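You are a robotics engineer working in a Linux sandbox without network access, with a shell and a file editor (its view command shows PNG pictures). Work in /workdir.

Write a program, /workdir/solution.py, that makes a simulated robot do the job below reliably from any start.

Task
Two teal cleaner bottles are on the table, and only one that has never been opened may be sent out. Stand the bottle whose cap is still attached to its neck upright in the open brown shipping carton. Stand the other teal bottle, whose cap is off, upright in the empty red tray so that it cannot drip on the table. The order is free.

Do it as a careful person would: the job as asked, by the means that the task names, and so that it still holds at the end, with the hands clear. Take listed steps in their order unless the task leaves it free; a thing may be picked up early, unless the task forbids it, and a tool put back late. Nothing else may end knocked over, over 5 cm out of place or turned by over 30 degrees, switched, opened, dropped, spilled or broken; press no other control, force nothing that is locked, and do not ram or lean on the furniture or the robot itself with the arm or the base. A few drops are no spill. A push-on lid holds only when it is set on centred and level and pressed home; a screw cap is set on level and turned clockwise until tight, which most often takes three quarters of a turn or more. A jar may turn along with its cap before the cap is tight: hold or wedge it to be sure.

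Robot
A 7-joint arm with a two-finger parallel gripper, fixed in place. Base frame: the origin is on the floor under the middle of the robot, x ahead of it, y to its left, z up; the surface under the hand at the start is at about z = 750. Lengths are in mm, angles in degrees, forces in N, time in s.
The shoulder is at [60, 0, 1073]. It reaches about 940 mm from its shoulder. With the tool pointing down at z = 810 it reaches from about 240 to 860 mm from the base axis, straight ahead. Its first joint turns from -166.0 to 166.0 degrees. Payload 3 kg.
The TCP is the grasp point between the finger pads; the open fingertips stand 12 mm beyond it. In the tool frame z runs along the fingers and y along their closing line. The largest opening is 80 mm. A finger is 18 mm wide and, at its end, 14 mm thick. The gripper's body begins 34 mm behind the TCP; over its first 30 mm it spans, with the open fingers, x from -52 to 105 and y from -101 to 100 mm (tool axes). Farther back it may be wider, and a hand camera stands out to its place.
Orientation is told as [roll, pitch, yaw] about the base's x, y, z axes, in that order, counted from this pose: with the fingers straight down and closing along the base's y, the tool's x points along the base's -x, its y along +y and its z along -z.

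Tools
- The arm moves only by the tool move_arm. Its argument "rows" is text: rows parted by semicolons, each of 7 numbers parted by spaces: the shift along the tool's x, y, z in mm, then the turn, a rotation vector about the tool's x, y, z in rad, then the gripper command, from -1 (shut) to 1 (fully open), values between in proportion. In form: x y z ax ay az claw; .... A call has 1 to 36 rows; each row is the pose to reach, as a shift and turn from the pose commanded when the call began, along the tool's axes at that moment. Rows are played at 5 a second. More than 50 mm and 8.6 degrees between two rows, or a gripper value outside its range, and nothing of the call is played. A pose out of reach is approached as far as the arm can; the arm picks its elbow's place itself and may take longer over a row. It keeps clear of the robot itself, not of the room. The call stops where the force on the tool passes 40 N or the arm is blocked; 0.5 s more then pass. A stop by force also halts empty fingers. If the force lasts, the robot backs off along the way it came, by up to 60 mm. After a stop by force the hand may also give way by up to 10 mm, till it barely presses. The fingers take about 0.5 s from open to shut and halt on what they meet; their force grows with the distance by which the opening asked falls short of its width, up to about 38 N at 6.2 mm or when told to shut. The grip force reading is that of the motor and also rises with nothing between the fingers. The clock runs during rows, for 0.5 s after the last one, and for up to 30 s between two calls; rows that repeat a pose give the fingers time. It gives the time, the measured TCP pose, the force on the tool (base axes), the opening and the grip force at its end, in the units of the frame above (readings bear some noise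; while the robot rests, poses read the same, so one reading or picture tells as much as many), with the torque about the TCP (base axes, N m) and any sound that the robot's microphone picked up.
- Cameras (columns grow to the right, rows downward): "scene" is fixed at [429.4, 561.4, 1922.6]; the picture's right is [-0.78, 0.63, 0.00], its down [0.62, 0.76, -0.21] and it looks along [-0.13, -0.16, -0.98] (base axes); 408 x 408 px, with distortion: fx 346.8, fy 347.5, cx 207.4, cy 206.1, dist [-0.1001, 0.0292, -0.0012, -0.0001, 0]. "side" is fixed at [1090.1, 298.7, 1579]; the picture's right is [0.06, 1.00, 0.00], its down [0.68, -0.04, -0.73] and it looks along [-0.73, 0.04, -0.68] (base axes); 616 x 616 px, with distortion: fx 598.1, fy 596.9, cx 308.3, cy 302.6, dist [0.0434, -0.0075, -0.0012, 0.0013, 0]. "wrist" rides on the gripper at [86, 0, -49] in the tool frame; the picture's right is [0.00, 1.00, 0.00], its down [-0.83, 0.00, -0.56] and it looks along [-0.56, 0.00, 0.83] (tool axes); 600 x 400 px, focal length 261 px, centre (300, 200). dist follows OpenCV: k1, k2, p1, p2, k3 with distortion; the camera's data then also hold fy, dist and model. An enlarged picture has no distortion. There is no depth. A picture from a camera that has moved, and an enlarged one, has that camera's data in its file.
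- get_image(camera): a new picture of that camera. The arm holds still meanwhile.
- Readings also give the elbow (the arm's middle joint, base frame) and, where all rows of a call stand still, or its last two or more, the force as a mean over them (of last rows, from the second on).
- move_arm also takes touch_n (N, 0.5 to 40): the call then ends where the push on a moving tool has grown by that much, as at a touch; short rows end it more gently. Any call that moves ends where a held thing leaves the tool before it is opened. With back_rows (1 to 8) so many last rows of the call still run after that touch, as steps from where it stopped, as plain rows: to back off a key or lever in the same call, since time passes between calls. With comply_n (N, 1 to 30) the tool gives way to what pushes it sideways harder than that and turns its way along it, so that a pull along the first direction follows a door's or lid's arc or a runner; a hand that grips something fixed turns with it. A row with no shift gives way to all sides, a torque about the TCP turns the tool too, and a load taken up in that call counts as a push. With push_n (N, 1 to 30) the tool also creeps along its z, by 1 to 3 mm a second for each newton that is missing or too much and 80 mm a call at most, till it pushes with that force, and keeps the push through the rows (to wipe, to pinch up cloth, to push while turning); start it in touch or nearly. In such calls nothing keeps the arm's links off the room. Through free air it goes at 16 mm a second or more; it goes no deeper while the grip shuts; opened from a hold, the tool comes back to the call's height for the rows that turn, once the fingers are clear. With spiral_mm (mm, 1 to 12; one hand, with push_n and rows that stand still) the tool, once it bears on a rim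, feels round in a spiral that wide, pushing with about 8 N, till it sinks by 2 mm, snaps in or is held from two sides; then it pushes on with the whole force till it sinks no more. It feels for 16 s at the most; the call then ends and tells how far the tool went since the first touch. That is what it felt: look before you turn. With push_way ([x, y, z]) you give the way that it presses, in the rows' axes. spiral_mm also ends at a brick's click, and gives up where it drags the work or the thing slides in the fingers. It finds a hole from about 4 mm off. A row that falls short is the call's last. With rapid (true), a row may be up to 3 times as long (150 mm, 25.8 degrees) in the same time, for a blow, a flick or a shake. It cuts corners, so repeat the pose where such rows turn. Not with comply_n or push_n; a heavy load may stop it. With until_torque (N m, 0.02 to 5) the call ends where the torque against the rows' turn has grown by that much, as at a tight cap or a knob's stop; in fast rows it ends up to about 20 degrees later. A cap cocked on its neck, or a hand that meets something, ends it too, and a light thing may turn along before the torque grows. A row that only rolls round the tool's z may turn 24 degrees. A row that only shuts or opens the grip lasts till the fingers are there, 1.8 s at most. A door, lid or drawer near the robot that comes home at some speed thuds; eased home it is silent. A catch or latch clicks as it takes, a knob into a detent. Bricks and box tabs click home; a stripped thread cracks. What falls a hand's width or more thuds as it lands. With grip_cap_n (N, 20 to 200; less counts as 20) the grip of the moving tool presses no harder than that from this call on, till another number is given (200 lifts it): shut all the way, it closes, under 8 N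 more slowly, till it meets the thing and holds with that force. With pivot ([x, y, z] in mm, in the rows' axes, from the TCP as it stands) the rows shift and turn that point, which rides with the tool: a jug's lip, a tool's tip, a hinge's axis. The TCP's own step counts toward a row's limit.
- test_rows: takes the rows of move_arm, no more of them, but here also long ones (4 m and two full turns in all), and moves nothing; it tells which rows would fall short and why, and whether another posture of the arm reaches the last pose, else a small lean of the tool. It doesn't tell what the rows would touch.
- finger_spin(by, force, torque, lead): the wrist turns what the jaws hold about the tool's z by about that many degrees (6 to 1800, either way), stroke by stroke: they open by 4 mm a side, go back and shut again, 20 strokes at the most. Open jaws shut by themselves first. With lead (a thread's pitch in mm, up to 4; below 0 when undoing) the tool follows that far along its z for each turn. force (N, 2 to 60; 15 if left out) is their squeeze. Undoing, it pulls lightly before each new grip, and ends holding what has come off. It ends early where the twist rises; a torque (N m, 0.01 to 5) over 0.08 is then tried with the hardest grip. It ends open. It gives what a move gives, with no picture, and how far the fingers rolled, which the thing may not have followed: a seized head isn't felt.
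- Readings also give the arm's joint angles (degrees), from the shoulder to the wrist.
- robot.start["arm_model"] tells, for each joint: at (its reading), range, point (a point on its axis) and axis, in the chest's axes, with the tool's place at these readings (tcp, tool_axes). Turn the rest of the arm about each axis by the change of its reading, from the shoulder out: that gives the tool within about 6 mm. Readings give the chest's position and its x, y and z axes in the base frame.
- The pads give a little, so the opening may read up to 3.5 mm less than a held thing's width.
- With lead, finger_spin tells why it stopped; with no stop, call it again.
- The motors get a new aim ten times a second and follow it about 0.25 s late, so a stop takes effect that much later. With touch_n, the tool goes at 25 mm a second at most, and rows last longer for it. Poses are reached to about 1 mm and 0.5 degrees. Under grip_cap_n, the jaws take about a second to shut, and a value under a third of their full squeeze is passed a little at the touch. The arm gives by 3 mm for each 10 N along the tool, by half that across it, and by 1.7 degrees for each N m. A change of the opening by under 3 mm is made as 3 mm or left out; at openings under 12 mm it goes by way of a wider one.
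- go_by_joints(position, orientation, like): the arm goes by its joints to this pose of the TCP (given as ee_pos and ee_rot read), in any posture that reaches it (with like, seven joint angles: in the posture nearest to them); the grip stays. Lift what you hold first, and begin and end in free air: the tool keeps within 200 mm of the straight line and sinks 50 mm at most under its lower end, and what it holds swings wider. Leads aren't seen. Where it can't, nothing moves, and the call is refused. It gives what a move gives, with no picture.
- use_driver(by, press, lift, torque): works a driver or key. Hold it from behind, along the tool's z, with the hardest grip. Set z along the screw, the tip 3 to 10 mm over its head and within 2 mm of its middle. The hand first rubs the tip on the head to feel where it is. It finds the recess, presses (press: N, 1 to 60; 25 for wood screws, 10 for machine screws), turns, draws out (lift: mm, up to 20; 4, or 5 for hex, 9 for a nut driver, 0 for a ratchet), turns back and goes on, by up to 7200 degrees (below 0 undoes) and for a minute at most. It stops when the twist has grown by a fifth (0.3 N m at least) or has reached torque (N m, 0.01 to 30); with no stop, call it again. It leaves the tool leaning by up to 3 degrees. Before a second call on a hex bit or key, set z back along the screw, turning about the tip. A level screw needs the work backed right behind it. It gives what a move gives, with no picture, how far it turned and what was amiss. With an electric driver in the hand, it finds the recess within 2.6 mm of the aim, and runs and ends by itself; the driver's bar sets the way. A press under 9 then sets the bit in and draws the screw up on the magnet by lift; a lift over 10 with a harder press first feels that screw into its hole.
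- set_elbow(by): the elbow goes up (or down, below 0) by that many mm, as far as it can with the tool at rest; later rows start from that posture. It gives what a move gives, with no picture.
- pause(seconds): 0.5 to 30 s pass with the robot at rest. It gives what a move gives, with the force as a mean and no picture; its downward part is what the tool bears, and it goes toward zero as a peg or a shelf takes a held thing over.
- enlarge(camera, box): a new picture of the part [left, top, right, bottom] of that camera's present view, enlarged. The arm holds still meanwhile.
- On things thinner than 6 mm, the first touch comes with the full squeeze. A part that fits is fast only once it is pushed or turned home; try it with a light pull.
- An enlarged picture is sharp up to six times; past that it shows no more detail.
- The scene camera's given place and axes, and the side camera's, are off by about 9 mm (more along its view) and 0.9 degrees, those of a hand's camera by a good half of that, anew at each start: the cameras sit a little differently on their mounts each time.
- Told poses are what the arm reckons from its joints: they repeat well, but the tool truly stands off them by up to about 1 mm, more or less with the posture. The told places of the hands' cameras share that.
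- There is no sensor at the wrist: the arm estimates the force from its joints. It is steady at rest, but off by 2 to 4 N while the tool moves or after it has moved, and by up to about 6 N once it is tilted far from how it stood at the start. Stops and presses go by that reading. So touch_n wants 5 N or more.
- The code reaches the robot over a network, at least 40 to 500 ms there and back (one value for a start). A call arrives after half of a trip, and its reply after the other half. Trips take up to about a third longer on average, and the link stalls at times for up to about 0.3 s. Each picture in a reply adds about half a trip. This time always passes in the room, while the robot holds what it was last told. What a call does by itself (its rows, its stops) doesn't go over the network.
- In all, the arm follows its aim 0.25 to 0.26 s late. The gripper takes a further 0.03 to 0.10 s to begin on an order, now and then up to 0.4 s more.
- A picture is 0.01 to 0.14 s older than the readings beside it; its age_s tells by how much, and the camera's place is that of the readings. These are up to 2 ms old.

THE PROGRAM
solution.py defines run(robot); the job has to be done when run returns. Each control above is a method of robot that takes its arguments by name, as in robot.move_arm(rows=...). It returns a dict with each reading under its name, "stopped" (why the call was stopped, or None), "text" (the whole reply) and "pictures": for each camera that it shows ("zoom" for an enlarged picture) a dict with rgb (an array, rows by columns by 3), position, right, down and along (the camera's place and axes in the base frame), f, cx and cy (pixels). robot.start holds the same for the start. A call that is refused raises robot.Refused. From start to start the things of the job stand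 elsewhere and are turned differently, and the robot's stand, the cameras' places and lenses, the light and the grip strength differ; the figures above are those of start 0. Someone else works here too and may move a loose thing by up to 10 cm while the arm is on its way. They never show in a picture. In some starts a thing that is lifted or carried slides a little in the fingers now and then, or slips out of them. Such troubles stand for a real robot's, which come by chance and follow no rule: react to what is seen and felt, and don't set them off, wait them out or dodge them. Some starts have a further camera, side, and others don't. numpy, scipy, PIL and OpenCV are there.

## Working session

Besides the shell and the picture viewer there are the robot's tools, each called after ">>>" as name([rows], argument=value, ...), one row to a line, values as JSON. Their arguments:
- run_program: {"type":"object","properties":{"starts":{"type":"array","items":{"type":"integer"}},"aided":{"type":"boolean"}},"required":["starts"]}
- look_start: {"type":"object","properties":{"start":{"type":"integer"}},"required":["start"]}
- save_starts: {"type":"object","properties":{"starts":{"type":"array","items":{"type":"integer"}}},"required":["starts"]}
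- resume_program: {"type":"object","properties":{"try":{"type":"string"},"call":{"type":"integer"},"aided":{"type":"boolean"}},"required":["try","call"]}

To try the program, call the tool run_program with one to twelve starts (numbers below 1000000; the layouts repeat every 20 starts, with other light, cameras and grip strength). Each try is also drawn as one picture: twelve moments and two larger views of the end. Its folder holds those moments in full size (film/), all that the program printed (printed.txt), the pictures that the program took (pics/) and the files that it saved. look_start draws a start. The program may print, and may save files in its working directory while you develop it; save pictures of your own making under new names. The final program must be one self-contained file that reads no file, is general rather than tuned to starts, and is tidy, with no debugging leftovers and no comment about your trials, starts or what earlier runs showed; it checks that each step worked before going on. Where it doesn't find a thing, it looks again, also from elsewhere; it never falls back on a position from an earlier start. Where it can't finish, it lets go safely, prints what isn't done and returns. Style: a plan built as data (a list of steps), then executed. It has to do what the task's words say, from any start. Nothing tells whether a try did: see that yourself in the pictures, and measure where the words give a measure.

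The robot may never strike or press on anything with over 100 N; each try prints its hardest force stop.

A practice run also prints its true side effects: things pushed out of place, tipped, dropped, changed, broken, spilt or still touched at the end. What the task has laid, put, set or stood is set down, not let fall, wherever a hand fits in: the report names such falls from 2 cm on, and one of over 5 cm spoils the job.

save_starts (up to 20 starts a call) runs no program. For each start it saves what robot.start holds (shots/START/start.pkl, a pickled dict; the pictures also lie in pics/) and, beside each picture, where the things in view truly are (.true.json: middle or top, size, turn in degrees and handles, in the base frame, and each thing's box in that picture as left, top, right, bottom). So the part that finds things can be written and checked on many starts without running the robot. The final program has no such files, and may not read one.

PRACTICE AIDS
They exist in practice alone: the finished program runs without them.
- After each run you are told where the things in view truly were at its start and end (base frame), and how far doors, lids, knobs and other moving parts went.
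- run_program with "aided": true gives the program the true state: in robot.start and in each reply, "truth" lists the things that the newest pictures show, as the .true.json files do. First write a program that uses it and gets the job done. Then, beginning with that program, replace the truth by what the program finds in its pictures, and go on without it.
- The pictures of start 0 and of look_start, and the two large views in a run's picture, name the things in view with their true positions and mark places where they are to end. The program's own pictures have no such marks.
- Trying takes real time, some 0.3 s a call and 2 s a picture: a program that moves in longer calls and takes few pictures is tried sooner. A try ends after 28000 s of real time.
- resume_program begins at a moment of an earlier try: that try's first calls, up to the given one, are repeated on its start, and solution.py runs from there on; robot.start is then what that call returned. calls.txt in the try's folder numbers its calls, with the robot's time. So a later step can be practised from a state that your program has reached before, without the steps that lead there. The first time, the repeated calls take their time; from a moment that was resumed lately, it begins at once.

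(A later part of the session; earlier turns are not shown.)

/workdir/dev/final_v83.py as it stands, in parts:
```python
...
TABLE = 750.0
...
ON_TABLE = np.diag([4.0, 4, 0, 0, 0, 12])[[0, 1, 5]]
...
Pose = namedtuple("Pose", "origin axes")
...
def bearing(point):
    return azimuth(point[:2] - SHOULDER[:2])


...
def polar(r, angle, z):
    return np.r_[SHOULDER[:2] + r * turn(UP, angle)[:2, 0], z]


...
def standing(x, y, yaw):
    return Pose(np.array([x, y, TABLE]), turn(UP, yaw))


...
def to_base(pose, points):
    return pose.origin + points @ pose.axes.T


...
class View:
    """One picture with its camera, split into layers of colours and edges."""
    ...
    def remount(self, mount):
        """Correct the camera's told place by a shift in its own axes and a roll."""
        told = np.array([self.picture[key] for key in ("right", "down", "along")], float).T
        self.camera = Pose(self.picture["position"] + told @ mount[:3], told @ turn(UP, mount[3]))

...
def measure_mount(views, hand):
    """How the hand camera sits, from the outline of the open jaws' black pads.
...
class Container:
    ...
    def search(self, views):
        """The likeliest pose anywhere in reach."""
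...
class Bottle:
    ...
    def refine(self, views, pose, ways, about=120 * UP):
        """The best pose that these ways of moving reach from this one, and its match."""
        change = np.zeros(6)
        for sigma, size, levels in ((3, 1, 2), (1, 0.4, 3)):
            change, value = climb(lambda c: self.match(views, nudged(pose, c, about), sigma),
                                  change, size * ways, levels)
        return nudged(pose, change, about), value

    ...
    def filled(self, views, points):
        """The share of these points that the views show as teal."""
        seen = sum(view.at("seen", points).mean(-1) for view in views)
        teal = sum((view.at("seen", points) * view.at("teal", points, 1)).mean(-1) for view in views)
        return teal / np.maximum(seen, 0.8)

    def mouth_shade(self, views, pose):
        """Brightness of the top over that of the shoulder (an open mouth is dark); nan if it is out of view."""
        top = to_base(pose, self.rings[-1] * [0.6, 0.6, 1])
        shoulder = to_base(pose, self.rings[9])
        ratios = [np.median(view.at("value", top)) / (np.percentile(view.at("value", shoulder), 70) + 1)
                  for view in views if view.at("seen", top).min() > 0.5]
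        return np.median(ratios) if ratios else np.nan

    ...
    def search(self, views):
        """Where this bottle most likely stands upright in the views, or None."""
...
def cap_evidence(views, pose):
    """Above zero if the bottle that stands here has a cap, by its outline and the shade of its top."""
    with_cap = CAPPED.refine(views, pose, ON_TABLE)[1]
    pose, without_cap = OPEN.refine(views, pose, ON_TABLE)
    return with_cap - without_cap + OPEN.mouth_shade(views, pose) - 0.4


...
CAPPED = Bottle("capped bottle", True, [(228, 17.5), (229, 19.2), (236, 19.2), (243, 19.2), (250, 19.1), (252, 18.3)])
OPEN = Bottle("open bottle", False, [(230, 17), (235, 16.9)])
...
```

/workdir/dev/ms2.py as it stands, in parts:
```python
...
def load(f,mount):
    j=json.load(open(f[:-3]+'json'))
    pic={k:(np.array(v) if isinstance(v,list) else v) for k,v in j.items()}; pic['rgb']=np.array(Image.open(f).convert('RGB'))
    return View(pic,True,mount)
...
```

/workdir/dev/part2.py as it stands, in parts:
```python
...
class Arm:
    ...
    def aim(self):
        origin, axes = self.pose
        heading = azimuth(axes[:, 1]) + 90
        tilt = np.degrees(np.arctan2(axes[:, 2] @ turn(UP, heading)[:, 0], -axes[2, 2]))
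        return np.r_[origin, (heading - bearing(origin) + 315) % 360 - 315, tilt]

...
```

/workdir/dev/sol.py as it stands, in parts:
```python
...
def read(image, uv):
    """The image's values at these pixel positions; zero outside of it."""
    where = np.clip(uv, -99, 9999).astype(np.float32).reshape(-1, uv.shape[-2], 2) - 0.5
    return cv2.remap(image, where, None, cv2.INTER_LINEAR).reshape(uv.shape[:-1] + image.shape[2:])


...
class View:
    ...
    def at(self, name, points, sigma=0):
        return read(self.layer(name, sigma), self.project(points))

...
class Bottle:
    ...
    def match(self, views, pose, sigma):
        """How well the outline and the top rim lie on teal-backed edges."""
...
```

View /tmp/m80.png

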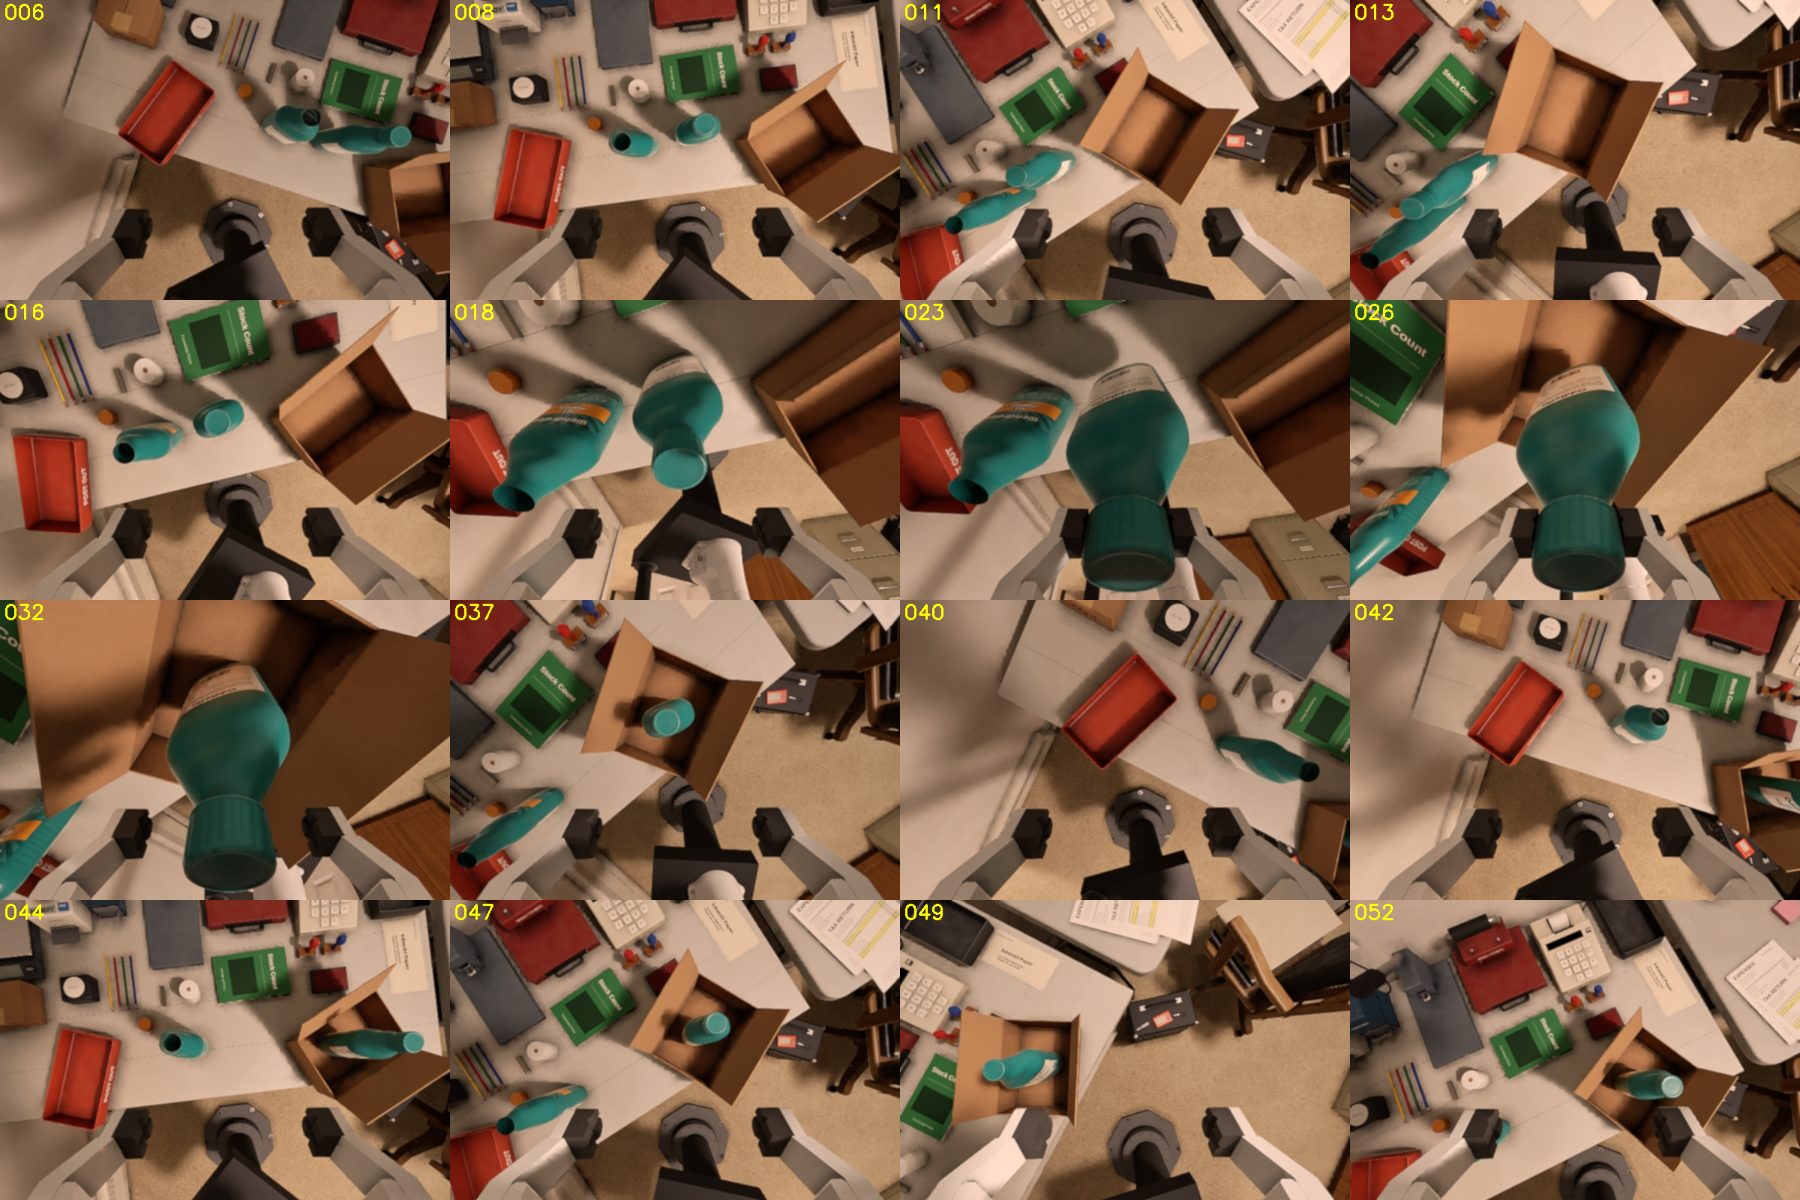

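```bash
cd /workdir/dev; cat > r80.py <<'E'
import json,numpy as np,cv2,sys
sys.path.insert(0,'/workdir')
from final_v83 import *
run='083_start80'
def pic(n,cam='wrist'):
    j=json.load(open(f'../runs/{run}/pics/{n:03d}_{cam}.json'))
    j['rgb']=cv2.imread(f'../runs/{run}/pics/{n:03d}_{cam}.png')[...,::-1].copy()
    return j
def hand_of(p):
    cam=np.array([p[k] for k in ('right','down','along')],float).T
    told=np.array([[0,1,0],[-0.83,0,-0.56],[-0.56,0,0.83]],float).T
    told/=np.linalg.norm(told,axis=0)
    axes=cam@told.T
    u,s,vt=np.linalg.svd(axes); axes=u@vt
    return Pose(np.array(p['position'])-axes@[86,0,-49],axes)
vs=[View(pic(n),True) for n in (6,8,11)]
mount,c=measure_mount(vs,hand_of(pic(11)))
print(mount,c)
for v in vs: v.remount(mount)
tr=standing(355,526,119); tc=standing(471,427,-37)
for name,views in (('survey',vs),('42-47',[View(pic(n),True,mount) for n in (42,44,47)]),*[(str(n),[View(pic(n),True,mount)]) for n in (6,8,11,16,18,40,42,44,47)]):
    p,v=OPEN.refine(views,tr,ON_TABLE)
    pc,vc=CAPPED.refine(views,tc,ON_TABLE)
    print(name,'open',p.origin.round(),round(v,2),'cap ev',round(cap_evidence(views,p),2),'shade',round(OPEN.mouth_shade(views,p),2),'fill',OPEN.filled(views,to_base(p,OPEN.core)).round(2),'| capped',pc.origin.round(),round(vc,2))
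print(OPEN.search(vs)); print(CAPPED.search(vs))
E
python3 r80.py
```

```text
[-1.    3.25 -6.    0.45] 0.8004035
survey open [352. 529. 750.] 1.41 cap ev -0.74 shade 0.25 fill 0.37 | capped [468. 429. 750.] 0.88
42-47 open [352. 529. 750.] 1.43 cap ev -0.78 shade 0.22 fill 0.33 | capped [461. 422. 750.] 0.09
6 open [352. 527. 750.] 1.04 cap ev -0.61 shade 0.34 fill 0.29 | capped [467. 427. 750.] 1.26
8 open [352. 529. 750.] 1.29 cap ev -0.64 shade 0.11 fill 0.47 | capped [470. 429. 750.] 1.06
11 open [351. 533. 750.] 1.34 cap ev nan shade nan fill 0.0 | capped [468. 433. 750.] 0.86
16 open [352. 530. 750.] 1.4 cap ev -1.04 shade 0.13 fill 0.57 | capped [469. 430. 750.] 1.33
18 open [351. 531. 750.] 1.23 cap ev nan shade nan fill 0.85 | capped [470. 428. 750.] 1.07
40 open [351. 527. 750.] 1.21 cap ev -0.79 shade 0.12 fill 0.46 | capped [463. 450. 750.] 0.15
42 open [351. 527. 750.] 1.22 cap ev -0.72 shade 0.3 fill 0.29 | capped [456. 414. 750.] 0.15
44 open [352. 530. 750.] 1.28 cap ev -0.62 shade 0.13 fill 0.38 | capped [465. 435. 750.] 0.16
47 open [351. 534. 750.] 1.38 cap ev nan shade nan fill 0.0 | capped [476. 436. 750.] 0.17
None
Pose(origin=array([468.4, 428.4, 750. ]), axes=array([[-0.81310076, -0.58212297,  0.        ],
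       [ 0.58212297, -0.81310076,  0.        ],
       [ 0.        ,  0.        ,  1.        ]]))
```

```bash
cd /workdir/dev; cat >> r80.py <<'E'
rows=[]
for n in (6,8,16,42):
    v=View(pic(n),True,mount)
    rgb=v.layers['rgb']; t=v.layers['teal']
    print(n,'mean',rgb.reshape(-1,3).mean(0).round(), 'core',np.median(v.at('rgb',to_base(tr,OPEN.core)),0).round())
    rows.append(np.hstack([rgb[...,::-1],np.dstack([t*255]*3)]))
cv2.imwrite('/tmp/t80.png',np.vstack(rows[:3]).astype(np.uint8))
E
python3 r80.py | tail -4; ls /workdir/shots | tr '\n' ' '; ls /workdir/runs | wc -l; du -sh /workdir/runs
```

```text
6 mean [115.  88.  69.] core [33. 48. 38.]
8 mean [132. 102.  80.] core [41. 84. 70.]
16 mean [131. 102.  79.] core [39. 78. 65.]
42 mean [137. 105.  83.] core [40. 56. 45.]
0 1 10 11 12 13 14 15 16 17 18 19 2 3 4 5 6 7 8 9 218
3.3G	/workdir/runs
```

View /tmp/t80.png

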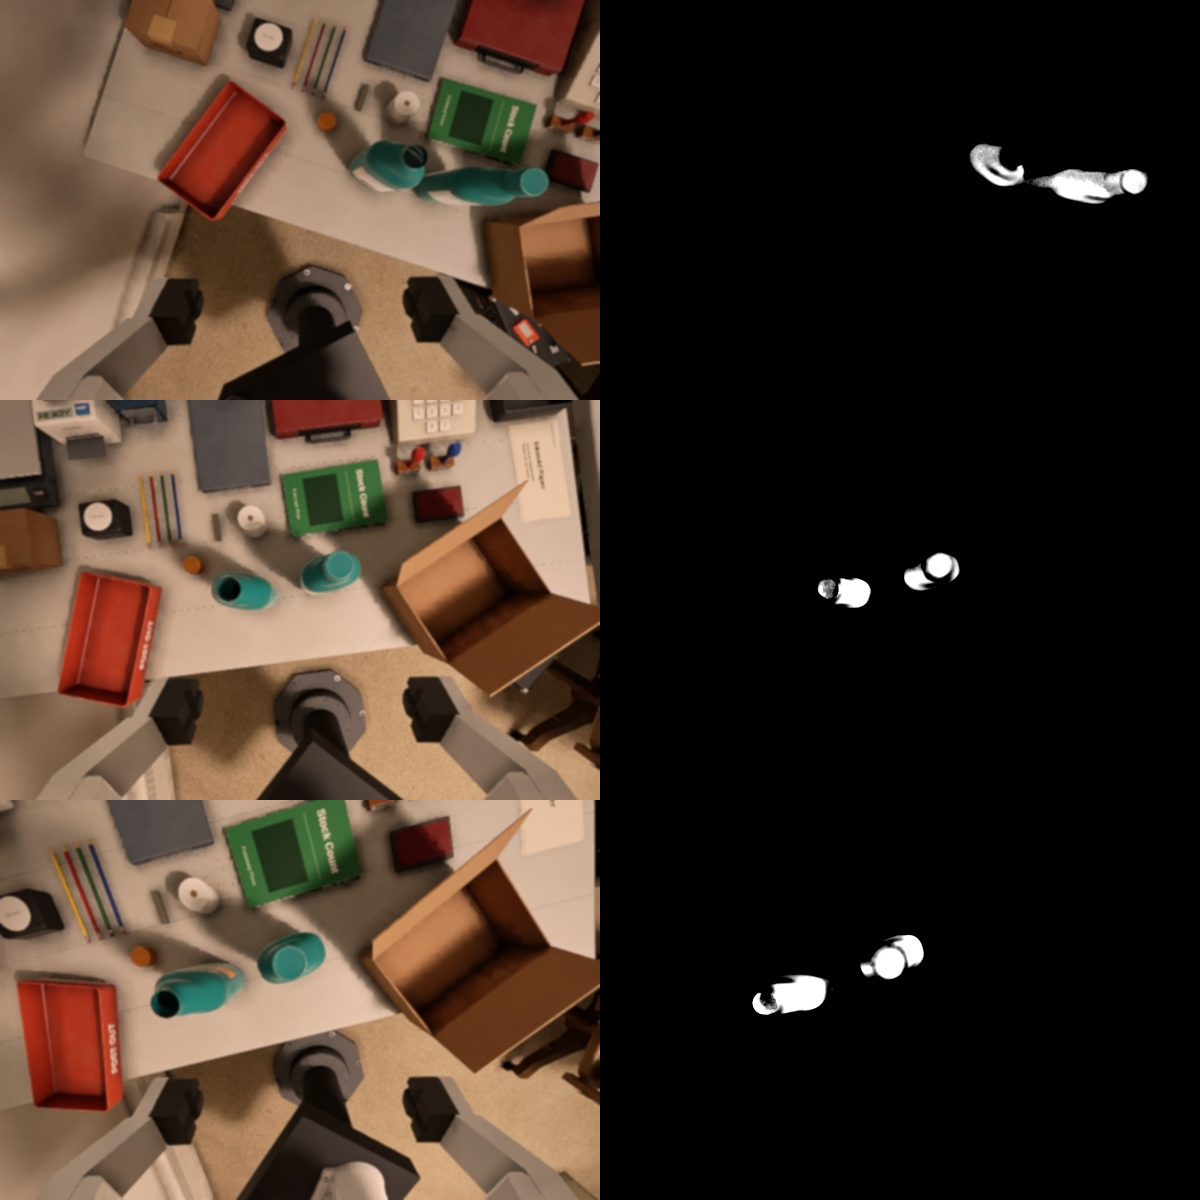

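```bash
cd /workdir/dev; cat > wb.py <<'E'
import json,numpy as np,cv2,sys,glob,re,pickle,os
from final_v83 import *
def load(f):
    j=json.load(open(f[:-4]+'.json')); j['rgb']=cv2.imread(f)[...,::-1].copy(); return j
def hand_of(p):
    cam=np.array([p[k] for k in ('right','down','along')],float).T
    told=np.array([[0,1,0],[-0.83,0,-0.56],[-0.56,0,0.83]],float).T
    told/=np.linalg.norm(told,axis=0)
    u,s,vt=np.linalg.svd(cam@told.T); axes=u@vt
    return Pose(np.array(p['position'])-axes@[86,0,-49],axes)
def surveys():
    out={}
    for d in sorted(glob.glob('../runs/*_start*')):
        n=int(re.search(r'start(\d+)',d).group(1))
        fs=[f for f in sorted(glob.glob(d+'/pics/*_wrist.png')) if '000_' not in f][:3]
        if len(fs)<3: continue
        js=[json.load(open(f[:-4]+'.json')) for f in fs]
        if all(abs(j['position'][2]-1338)<8 for j in js): out[n]=(d,fs)
    return out
if __name__=='__main__':
    S=surveys(); print(len(S))
    res={}
    for n,(d,fs) in sorted(S.items()):
        ps=[load(f) for f in fs]; vs=[View(p,True) for p in ps]
        b=bearing(np.array(ps[1]['position']))
        pts=np.array([polar(r,b+a,TABLE) for r in range(480,760,8) for a in np.arange(-30,30,1.0)])
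        px=np.vstack([v.at('rgb',pts)[v.at('seen',pts)>0.9] for v in vs])
        g=px.min(1); t=np.median(px[g>np.percentile(g,60)],0)
        fin=np.vstack([v.layers['rgb'][350:385,x:x+30].reshape(-1,3) for v in vs for x in (90,480)])
        f=np.median(fin,0)
        res[n]=(t,f)
        print(n,t.round(),(t/t[1]).round(2)[[0,2]],'finger',(f/f[1]).round(2)[[0,2]])
    T=np.array([t/t[1] for t,f in res.values()]); print(np.percentile(T,[0,5,25,50,75,95,100],axis=0).round(3))
E
python3 wb.py
```

```text
75
0 [195. 195. 183.] [1.   0.94] finger [1.02 0.91]
1 [187. 183. 175.] [1.02 0.95] finger [1.02 0.93]
2 [194. 195. 186.] [0.99 0.96] finger [1.   0.92]
3 [180. 178. 166.] [1.01 0.93] finger [1.01 0.9 ]
4 [179. 176. 164.] [1.02 0.93] finger [1.04 0.9 ]
5 [183. 177. 166.] [1.04 0.94] finger [1.08 0.9 ]
6 [197. 189. 172.] [1.04 0.91] finger [1.06 0.85]
7 [163. 145. 129.] [1.13 0.89] finger [1.03 0.92]
8 [202. 196. 183.] [1.03 0.94] finger [1.04 0.92]
9 [192. 188. 178.] [1.02 0.95] finger [1.01 0.94]
10 [231. 220. 206.] [1.05 0.94] finger [1.06 0.89]
11 [202. 201. 203.] [1.01 1.01] finger [1.02 0.99]
12 [192. 192. 185.] [1.   0.96] finger [1.   0.95]
13 [204. 199. 189.] [1.02 0.95] finger [1.04 0.93]
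19 [205. 199. 193.] [1.03 0.97] finger [1.06 0.93]
21 [189. 177. 162.] [1.07 0.91] finger [1.09 0.88]
22 [183. 176. 167.] [1.04 0.95] finger [1.04 0.93]
23 [174. 170. 158.] [1.02 0.93] finger [1.06 0.9 ]
24 [211. 200. 188.] [1.06 0.94] finger [1.09 0.91]
25 [175. 162. 147.] [1.08 0.91] finger [1.1  0.89]
26 [194. 195. 185.] [1.   0.95] finger [1.   0.94]
27 [158. 136. 119.] [1.17 0.88] finger [1.07 0.89]
28 [182. 180. 171.] [1.01 0.95] finger [1.   0.94]
29 [183. 179. 174.] [1.02 0.97] finger [1.04 0.96]
30 [218. 224. 222.] [0.97 0.99] finger [0.98 0.97]
31 [164. 160. 145.] [1.03 0.9 ] finger [1.04 0.87]
32 [181. 170. 154.] [1.07 0.91] finger [1.09 0.89]
33 [225. 214. 200.] [1.05 0.93] finger [1.07 0.9 ]
34 [197. 191. 179.] [1.04 0.94] finger [1.03 0.91]
35 [186. 178. 158.] [1.05 0.89] finger [1.08 0.84]
36 [189. 189. 184.] [1.   0.97] finger [1.01 0.94]
37 [201. 194. 186.] [1.04 0.96] finger [1.03 0.95]
38 [170. 164. 153.] [1.04 0.93] finger [1.06 0.91]
39 [203. 200. 194.] [1.01 0.97] finger [1.04 0.93]
40 [196. 185. 169.] [1.06 0.91] finger [1.1  0.87]
41 [213. 207. 192.] [1.03 0.93] finger [1.06 0.88]
42 [178. 173. 160.] [1.03 0.93] finger [1.03 0.89]
43 [182. 170. 153.] [1.07 0.9 ] finger [1.1  0.87]
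44 [169. 171. 165.] [0.99 0.96] finger [0.99 0.95]
45 [201. 187. 166.] [1.07 0.89] finger [1.09 0.86]
46 [184. 181. 172.] [1.02 0.95] finger [1.04 0.91]
47 [159. 157. 148.] [1.02 0.95] finger [0.96 0.95]
48 [188. 183. 169.] [1.03 0.93] finger [1.04 0.89]
49 [200. 189. 179.] [1.06 0.95] finger [1.04 0.94]
50 [204. 199. 186.] [1.03 0.94] finger [1.08 0.88]
51 [200. 190. 175.] [1.05 0.92] finger [1.07 0.89]
52 [190. 168. 147.] [1.13 0.88] finger [1.18 0.84]
53 [196. 184. 169.] [1.07 0.92] finger [1.1  0.88]
54 [201. 181. 167.] [1.11 0.92] finger [1.05 0.91]
55 [183. 182. 173.] [1.01 0.95] finger [0.99 0.95]
56 [196. 194. 182.] [1.01 0.94] finger [1.03 0.89]
57 [189. 183. 169.] [1.03 0.92] finger [1.04 0.89]
58 [190. 184. 176.] [1.03 0.96] finger [1.02 0.95]
59 [142. 137. 129.] [1.04 0.94] finger [1.05 0.92]
60 [208. 201. 185.] [1.03 0.92] finger [1.05 0.88]
61 [195. 191. 180.] [1.02 0.94] finger [1.04 0.92]
62 [186. 176. 160.] [1.06 0.91] finger [1.07 0.88]
63 [189. 180. 167.] [1.05 0.93] finger [1.06 0.9 ]
64 [207. 202. 190.] [1.03 0.94] finger [1.04 0.92]
65 [175. 174. 163.] [1.   0.93] finger [1.01 0.9 ]
66 [199. 189. 179.] [1.05 0.94] finger [1.07 0.92]
67 [184. 172. 162.] [1.07 0.94] finger [1.01 0.95]
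68 [179. 174. 163.] [1.03 0.93] finger [1.01 0.9 ]
69 [196. 185. 173.] [1.06 0.94] finger [1.09 0.9 ]
70 [181. 171. 159.] [1.06 0.93] finger [1.08 0.89]
71 [188. 186. 173.] [1.01 0.93] finger [1.02 0.89]
72 [207. 201. 188.] [1.03 0.93] finger [1.06 0.89]
73 [203. 203. 200.] [1.   0.98] finger [1.   0.96]
74 [168. 158. 142.] [1.06 0.9 ] finger [1.04 0.89]
75 [186. 176. 168.] [1.05 0.95] finger [1.07 0.94]
76 [207. 193. 172.] [1.07 0.89] finger [1.11 0.85]
77 [195. 189. 173.] [1.03 0.91] finger [1.05 0.87]
78 [173. 169. 154.] [1.03 0.91] finger [1.07 0.87]
79 [217. 205. 185.] [1.06 0.9 ] finger [1.09 0.85]
80 [191. 162. 139.] [1.18 0.86] finger [1.23 0.82]
[[0.972 1.    0.859]
 [0.998 1.    0.887]
 [1.02  1.    0.917]
 [1.032 1.    0.935]
 [1.058 1.    0.948]
 [1.117 1.    0.975]
 [1.18  1.    1.009]]
```

```bash
cd /workdir; sed -n 36,62p runs/083_start71/calls.txt; ls runs/083_start71/pics | grep png | head -24 | tr '\n' ' '; ls runs/083_start71/film; nproc
```

```text
36 68.3 s get_image
37 70.2 s move_arm
38 72.0 s move_arm
39 74.8 s move_arm
40 74.9 s get_image
41 77.2 s move_arm
42 77.3 s get_image
43 79.4 s move_arm
44 81.4 s move_arm
45 83.2 s move_arm
46 84.6 s move_arm
47 86.2 s move_arm
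48 86.3 s get_image
49 87.8 s move_arm
50 87.9 s get_image
51 90.2 s move_arm
52 90.3 s get_image
53 92.3 s move_arm
54 92.5 s get_image
55 94.5 s move_arm
56 94.6 s get_image
57 99.1 s move_arm
58 99.3 s get_image
59 102.3 s move_arm
60 102.4 s get_image
61 105.3 s move_arm
62 105.4 s get_image
000_scene.png 000_side.png 000_wrist.png 004_wrist.png 006_wrist.png 009_wrist.png 012_wrist.png 014_wrist.png 017_wrist.png 022_wrist.png 025_wrist.png 027_wrist.png 034_wrist.png 039_wrist.png 041_wrist.png 044_wrist.png 046_wrist.png 051_wrist.png 054_wrist.png 061_wrist.png 063_wrist.png 066_wrist.png 068_wrist.png 070_wrist.png 00_0s.png
01_23s.png
02_42s.png
03_59s.png
04_77s.png
05_99s.png
06_129s.png
07_159s.png
08_191s.png
09_228s.png
10_273s.png
11_314s.png
2
```

```bash
cd /workdir/dev; python3 - <<'E'
from wb import *
S=surveys()
ims=[cv2.putText(cv2.imread(S[n][1][1]),str(n),(5,25),0,0.9,(0,255,255),2) for n in (7,27,47,67,54,52)]
ims+=[cv2.putText(cv2.imread(f'../runs/083_start71/pics/{n:03d}_wrist.png'),'71:%d'%n,(5,25),0,0.9,(0,255,255),2) for n in (39,41,44,46,51,54)]
cv2.imwrite('/tmp/m.png',np.vstack([np.hstack(ims[i:i+3]) for i in range(0,12,3)]))
E
```

```text
(no output)
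```

View /tmp/m.png

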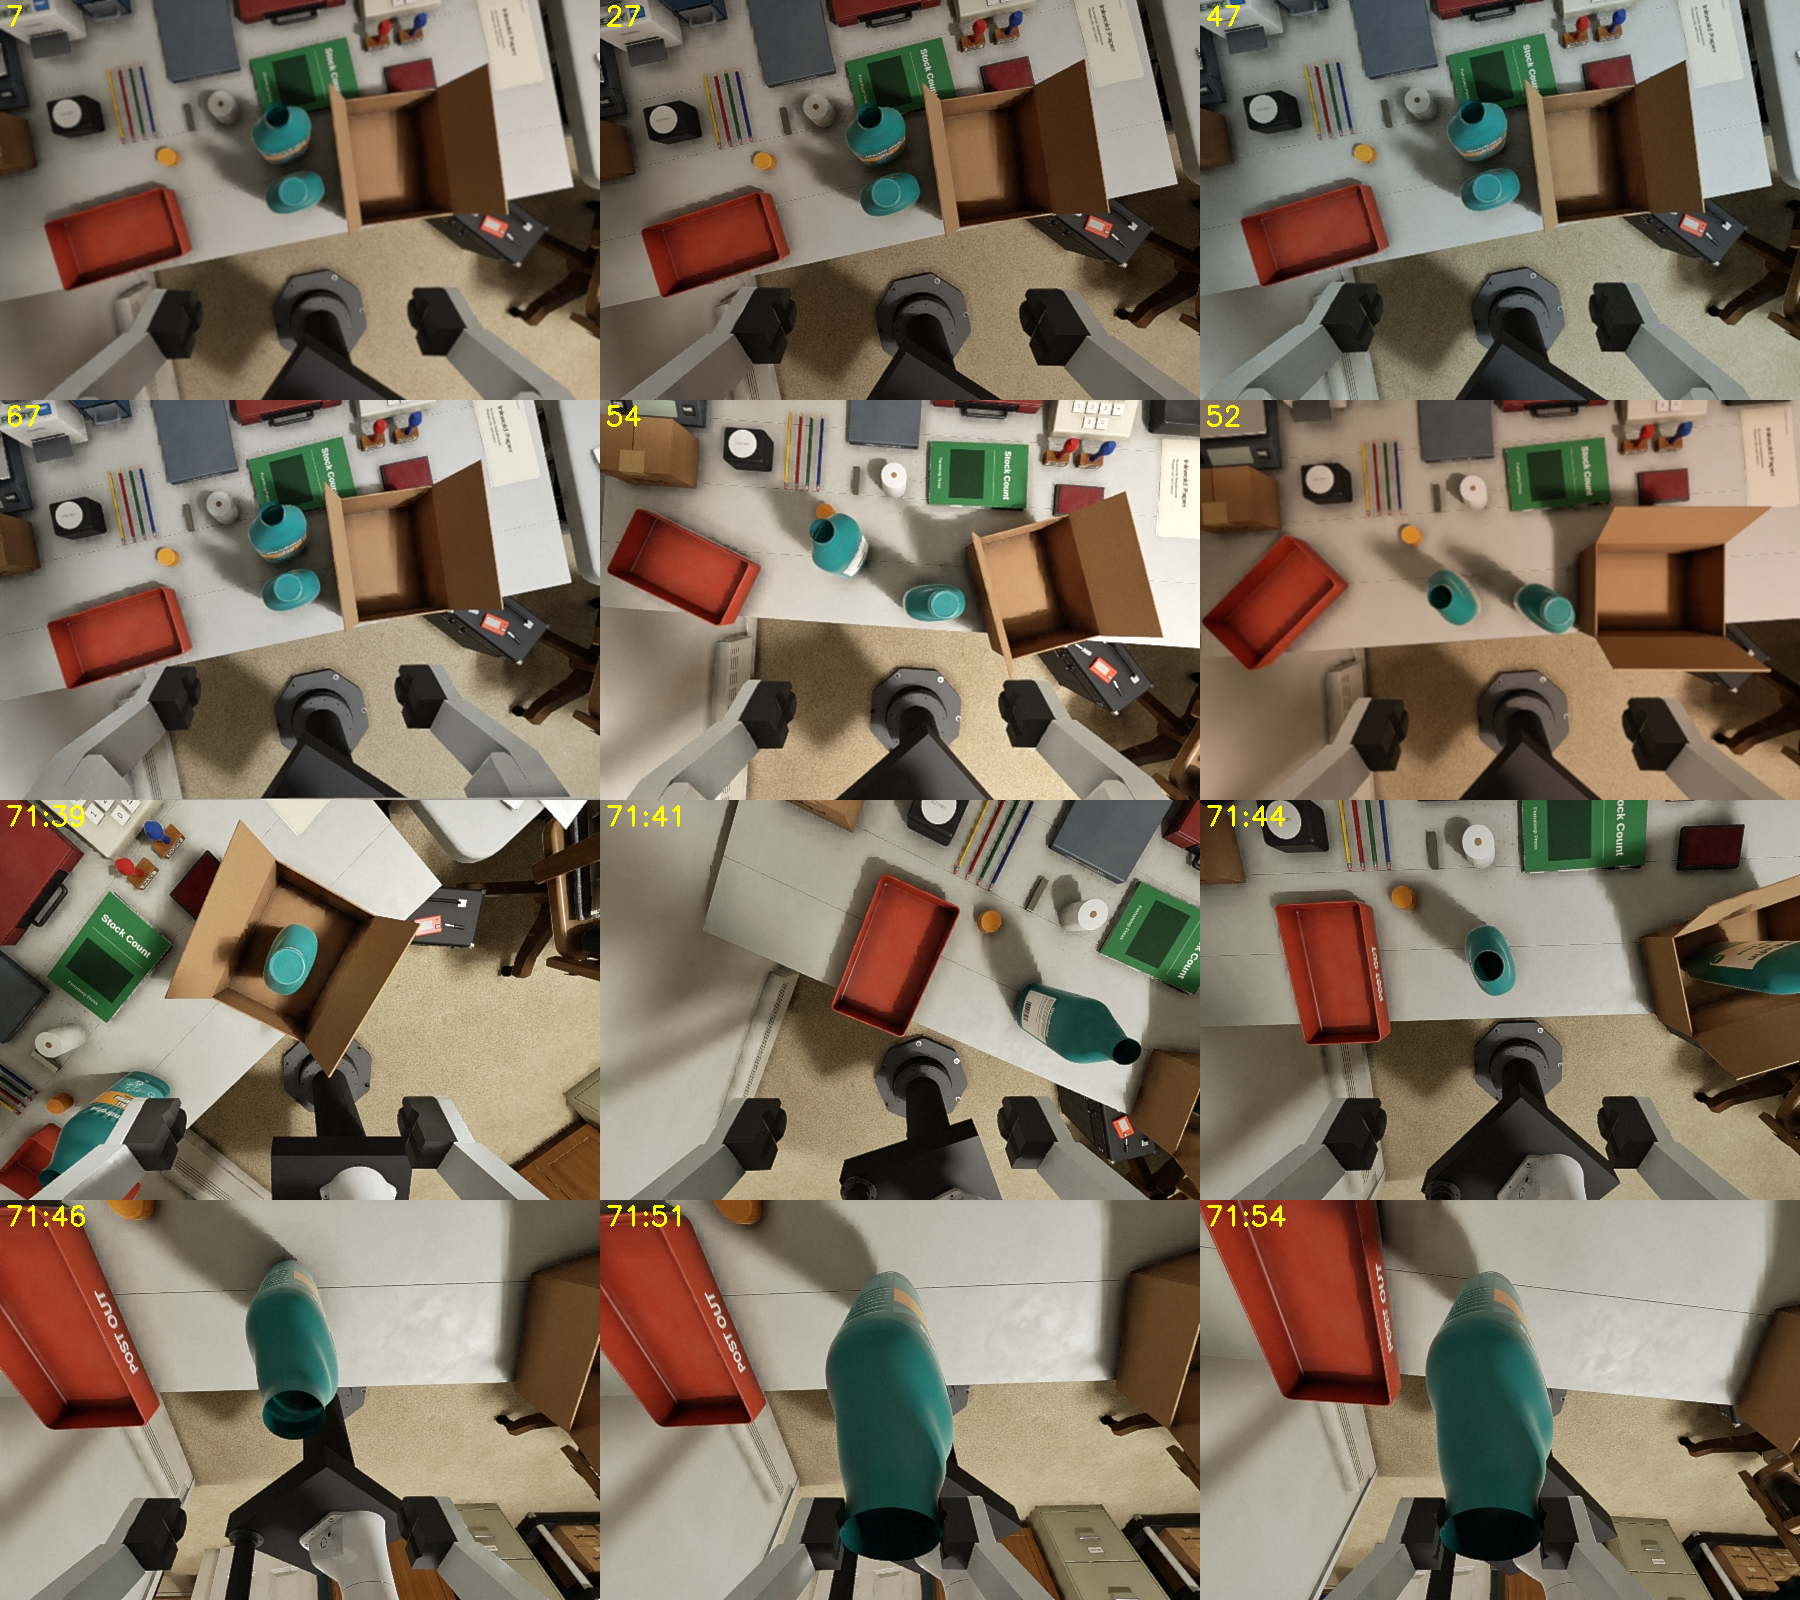

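```bash
cd /workdir; cat > solution.py <<'E'
def run(robot):
    print(robot.start["text"])
    for _ in range(6):
        r = robot.get_image(camera="side")
        r = robot.get_image(camera="wrist")
        print(r["time_s"])
E
```

```text
(no output)
```

>>> resume_program(try="083_start71", call=43)

```text
start 71: the program crashed; ended at 80 s after 2 calls; force stops 0; side effects: floor cleaner tipped; floor cleaner on the floor; picture: runs/084_start71/film.png
truly, at the start (base frame, mm): cleaner bottle middle [274.0, 548.0, 874.0], turned -151.0 degrees; shipping carton top [640.0, 161.0, 752.0], turned -27.0 degrees; cleaner bottle middle [354.0, 479.0, 874.0], turned 64.0 degrees; outgoing post tray top [124.0, 670.0, 752.0], turned 46.0 degrees; lid middle [274.0, 548.0, 989.0], turned -151.0 degrees
truly, at the end (base frame, mm): cleaner bottle middle [641.0, 160.0, 877.0], turned 156.0 degrees; cleaner bottle middle [181.0, 482.0, 795.0], turned 73.0 degrees; outgoing post tray top [122.0, 673.0, 752.0], turned 46.0 degrees; outgoing post tray middle [122.0, 673.0, 775.0], turned -44.0 degrees; lid middle [318.0, 672.0, 762.0], turned -135.0 degrees; staple strip middle [417.0, 686.0, 755.0], turned -45.0 degrees; paper roll middle [474.0, 622.0, 778.0], turned -135.0 degrees; label cassette middle [283.0, 877.0, 774.0], turned -45.0 degrees; pencil middle [399.0, 788.0, 753.0], turned -45.0 degrees; pencil middle [382.0, 805.0, 753.0], turned -45.0 degrees; pencil middle [365.0, 822.0, 753.0], turned -45.0 degrees; pencil middle [349.0, 839.0, 753.0], turned -45.0 degrees
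truly, parts that move: shipping carton back flap turns from 0 (shut) to 130 (open) degrees: 115 at the start, 115 to 115 on the way, 115 at the end; shipping carton front flap turns from 0 (shut) to 130 (open) degrees: 115 at the start, 115 to 115 on the way, 115 at the end; adding machine total key slides from 0 (shut) to 3 (open) mm: -0 at the start, -0 to -0 on the way, -0 at the end; adding machine zero key slides from 0 (shut) to 3 (open) mm: -0 at the start, -0 to -0 on the way, -0 at the end
time_s: 79.4
ee_pos: [204.4, 605.8, 1064.2]
ee_rot: [0.1, 0.1, -118.4]
wrist_force: [1.7, 1.3, 0.2]
moment: [-0.18, 0.12, 0.06]
width: 0.0
gripper_force: 20.9
joint angles: [84.9, 13.3, -9.1, 102.3, 2.2, 64.4, -166.4]
elbow: [86.0, 150.0, 1362.0]
joints allow a turn about the tool's z of: [290.0, -40.0]
chest position: [0.1, -0.0, 1073.0]
chest axes: [[1.0, 0.0001, 0.0], [-0.0001, 1.0, 0.0], [0.0, 0.0, 1.0]]
stopped in row 7: the held thing left the tool; the commanded pose is now the measured one
Traceback (most recent call last):
  File "solution.py", line 6, in run
    print(r["time_s"])
          ~^^^^^^^^^^
KeyError: 'time_s'
```

```bash
cd /workdir; cp dev/final_v83.py solution.py; ls runs/084_start71/pics runs/084_start71/film; python3 - <<'E'
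import cv2,glob,numpy as np
fs=sorted(glob.glob('runs/084_start71/pics/*.png'))
ims=[cv2.imread(f) for f in fs]
ims=[cv2.putText(cv2.resize(i,(int(i.shape[1]*500/i.shape[0]),500)),f.split('/')[-1],(5,25),0,0.8,(0,255,255),2) for i,f in zip(ims,fs)]
cv2.imwrite('/tmp/m.png',np.hstack(ims))
E
```

```text
runs/084_start71/film:
00_0s.png
01_8s.png
02_15s.png
03_28s.png
04_36s.png
05_42s.png
06_48s.png
07_53s.png
08_59s.png
09_72s.png
10_77s.png
11_80s.png

runs/084_start71/pics:
057_side.json
057_side.png
058_wrist.json
058_wrist.png
```

View /tmp/m.png

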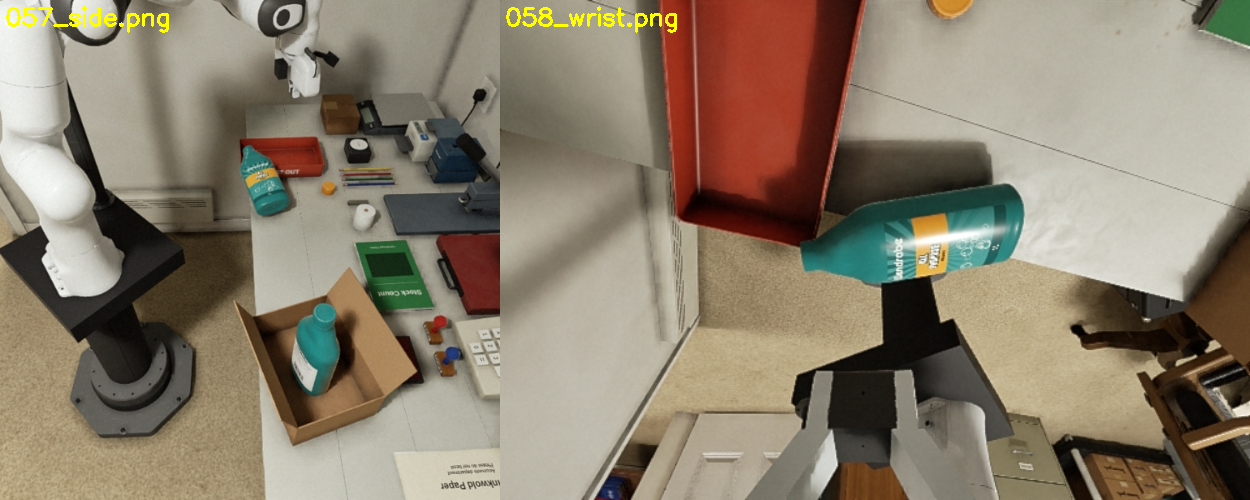

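```bash
cd /workdir; for d in runs/*_start*; do [ -f $d/log.txt ] && grep -l "left the tool" $d/log.txt; done | wc -l; grep -n -B3 -A3 "left the tool" runs/081_start53/log.txt | cut -c1-220; for d in runs/*_start*; do n=$(grep -c "slipped out" $d/printed.txt); [ $n -gt 0 ] && echo -n "${d#runs/}:$n "; done
```

```text
59
90-held [ 0.5 -2.3  0. ] 0.8 1.23
91-red tray [ 38. 838. 137.] [0.61 0.73 0.98]
92-== carry ['open bottle', 'red tray']
93:   112.0 [215.1, 698.3, 1058.8, -15.2, 9.9] F [2.3, -0.8, -0.2] w 0.0 8 stopped in row 8: the held thing left the tool; the commanded pose is  
94-!! the bottle slipped out of the fingers
95-   114.2 [215.0, 698.3, 1058.9, -15.1, 9.9] F [2.1, -0.6, -0.1] w 15.9 6  
96-   116.2 [210.4, 689.0, 1117.8, -15.3, 9.9] F [0.1, 0.5, -1.1] w 15.9 6  
018_start4:2 019_start21:2 019_start26:1 019_start30:1 030_start35:3 030_start38:1 030_start39:1 038_start12:2 038_start3:2 038_start4:1 041_start3:4 059_start47:2 059_start50:2 059_start51:1 061_start53:1 061_start59:4 061_start60:1 061_start61:1 063_start35:3 064_start21:1 065_start12:1 072_start12:2 073_start35:2 077_start3:3 078_start12:2 079_start53:1 079_start72:1 081_start53:1 082_start53:1 083_start65:1 083_start66:3 083_start67:1 083_start71:1 083_start79:2 
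```

```bash
cd /workdir/dev; cat > slips.py <<'E'
import glob,re,os,numpy as np
for d in sorted(glob.glob('../runs/*_start*')):
    if not os.path.exists(d+'/log.txt'): continue
    r=int(os.path.basename(d)[:3])
    if r<18 or r in (63,64,65,72,73,77,78,82): continue
    L=open(d+'/log.txt').read().split('\n')
    step=''; cont={}; t0=None
    for i,l in enumerate(L):
        if l.startswith('=='):
            step=l[3:]
        m=re.match(r'(brown carton|red tray) \[([^\]]*)\] \[(.*)\]',l)
        if m and float(m.group(3).split()[1])>0.4: cont[m.group(1)]=np.array(m.group(2).split(),float)
        if 'left the tool' in l:
            m=re.match(r'\s*([\d.]+) \[([^\]]*)\]',l); aim=np.array(m.group(2).split(','),float)
            c=cont.get('red tray' if 'red tray' in step else 'brown carton')
            loc=''
            if c is not None:
                a=np.radians(c[2]); v=aim[:2]-c[:2]; loc=np.abs([v@[np.cos(a),np.sin(a)],v@[-np.sin(a),np.cos(a)]]).round()
            nxt=[x for x in L[i+2:i+60] if x.startswith('!!')][:1]
            print(os.path.basename(d),step.split()[0],'tray' if 'red tray' in step else 'carton','h',round(aim[2]-985),'tilt',aim[4:].round(),'local',loc,re.search(r'row \d+',l).group(0),nxt)
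E
python3 slips.py
```

```text
018_start4 carry carton h 73 tilt [-0.] local [225.  89.] row 5 ['!! the brown carton is no longer where it was']
018_start4 carry tray h 75 tilt [15.] local [217.  15.] row 5 []
019_start21 carry tray h 73 tilt [10.] local [327. 140.] row 5 ['!! the bottle slipped out of the fingers']
019_start21 carry tray h 74 tilt [10.] local [149. 161.] row 1 ['!! the open bottle was not found']
019_start26 carry tray h 74 tilt [5.] local [ 33. 210.] row 5 []
019_start30 carry tray h 27 tilt [-0.] local [375.  37.] row 5 ['!! the red tray is no longer where it was']
019_start30 carry tray h 74 tilt [-0.] local [366.  33.] row 5 []Traceback (most recent call last):
  File "/workdir/dev/slips.py", line 20, in <module>
    print(os.path.basename(d),step.split()[0],'tray' if 'red tray' in step else 'carton','h',round(aim[2]-985),'tilt',aim[4:].round(),'local',loc,re.search(r'row \d+',l).group(0),nxt)
                              ~~~~~~~~~~~~^^^
IndexError: list index out of range
```

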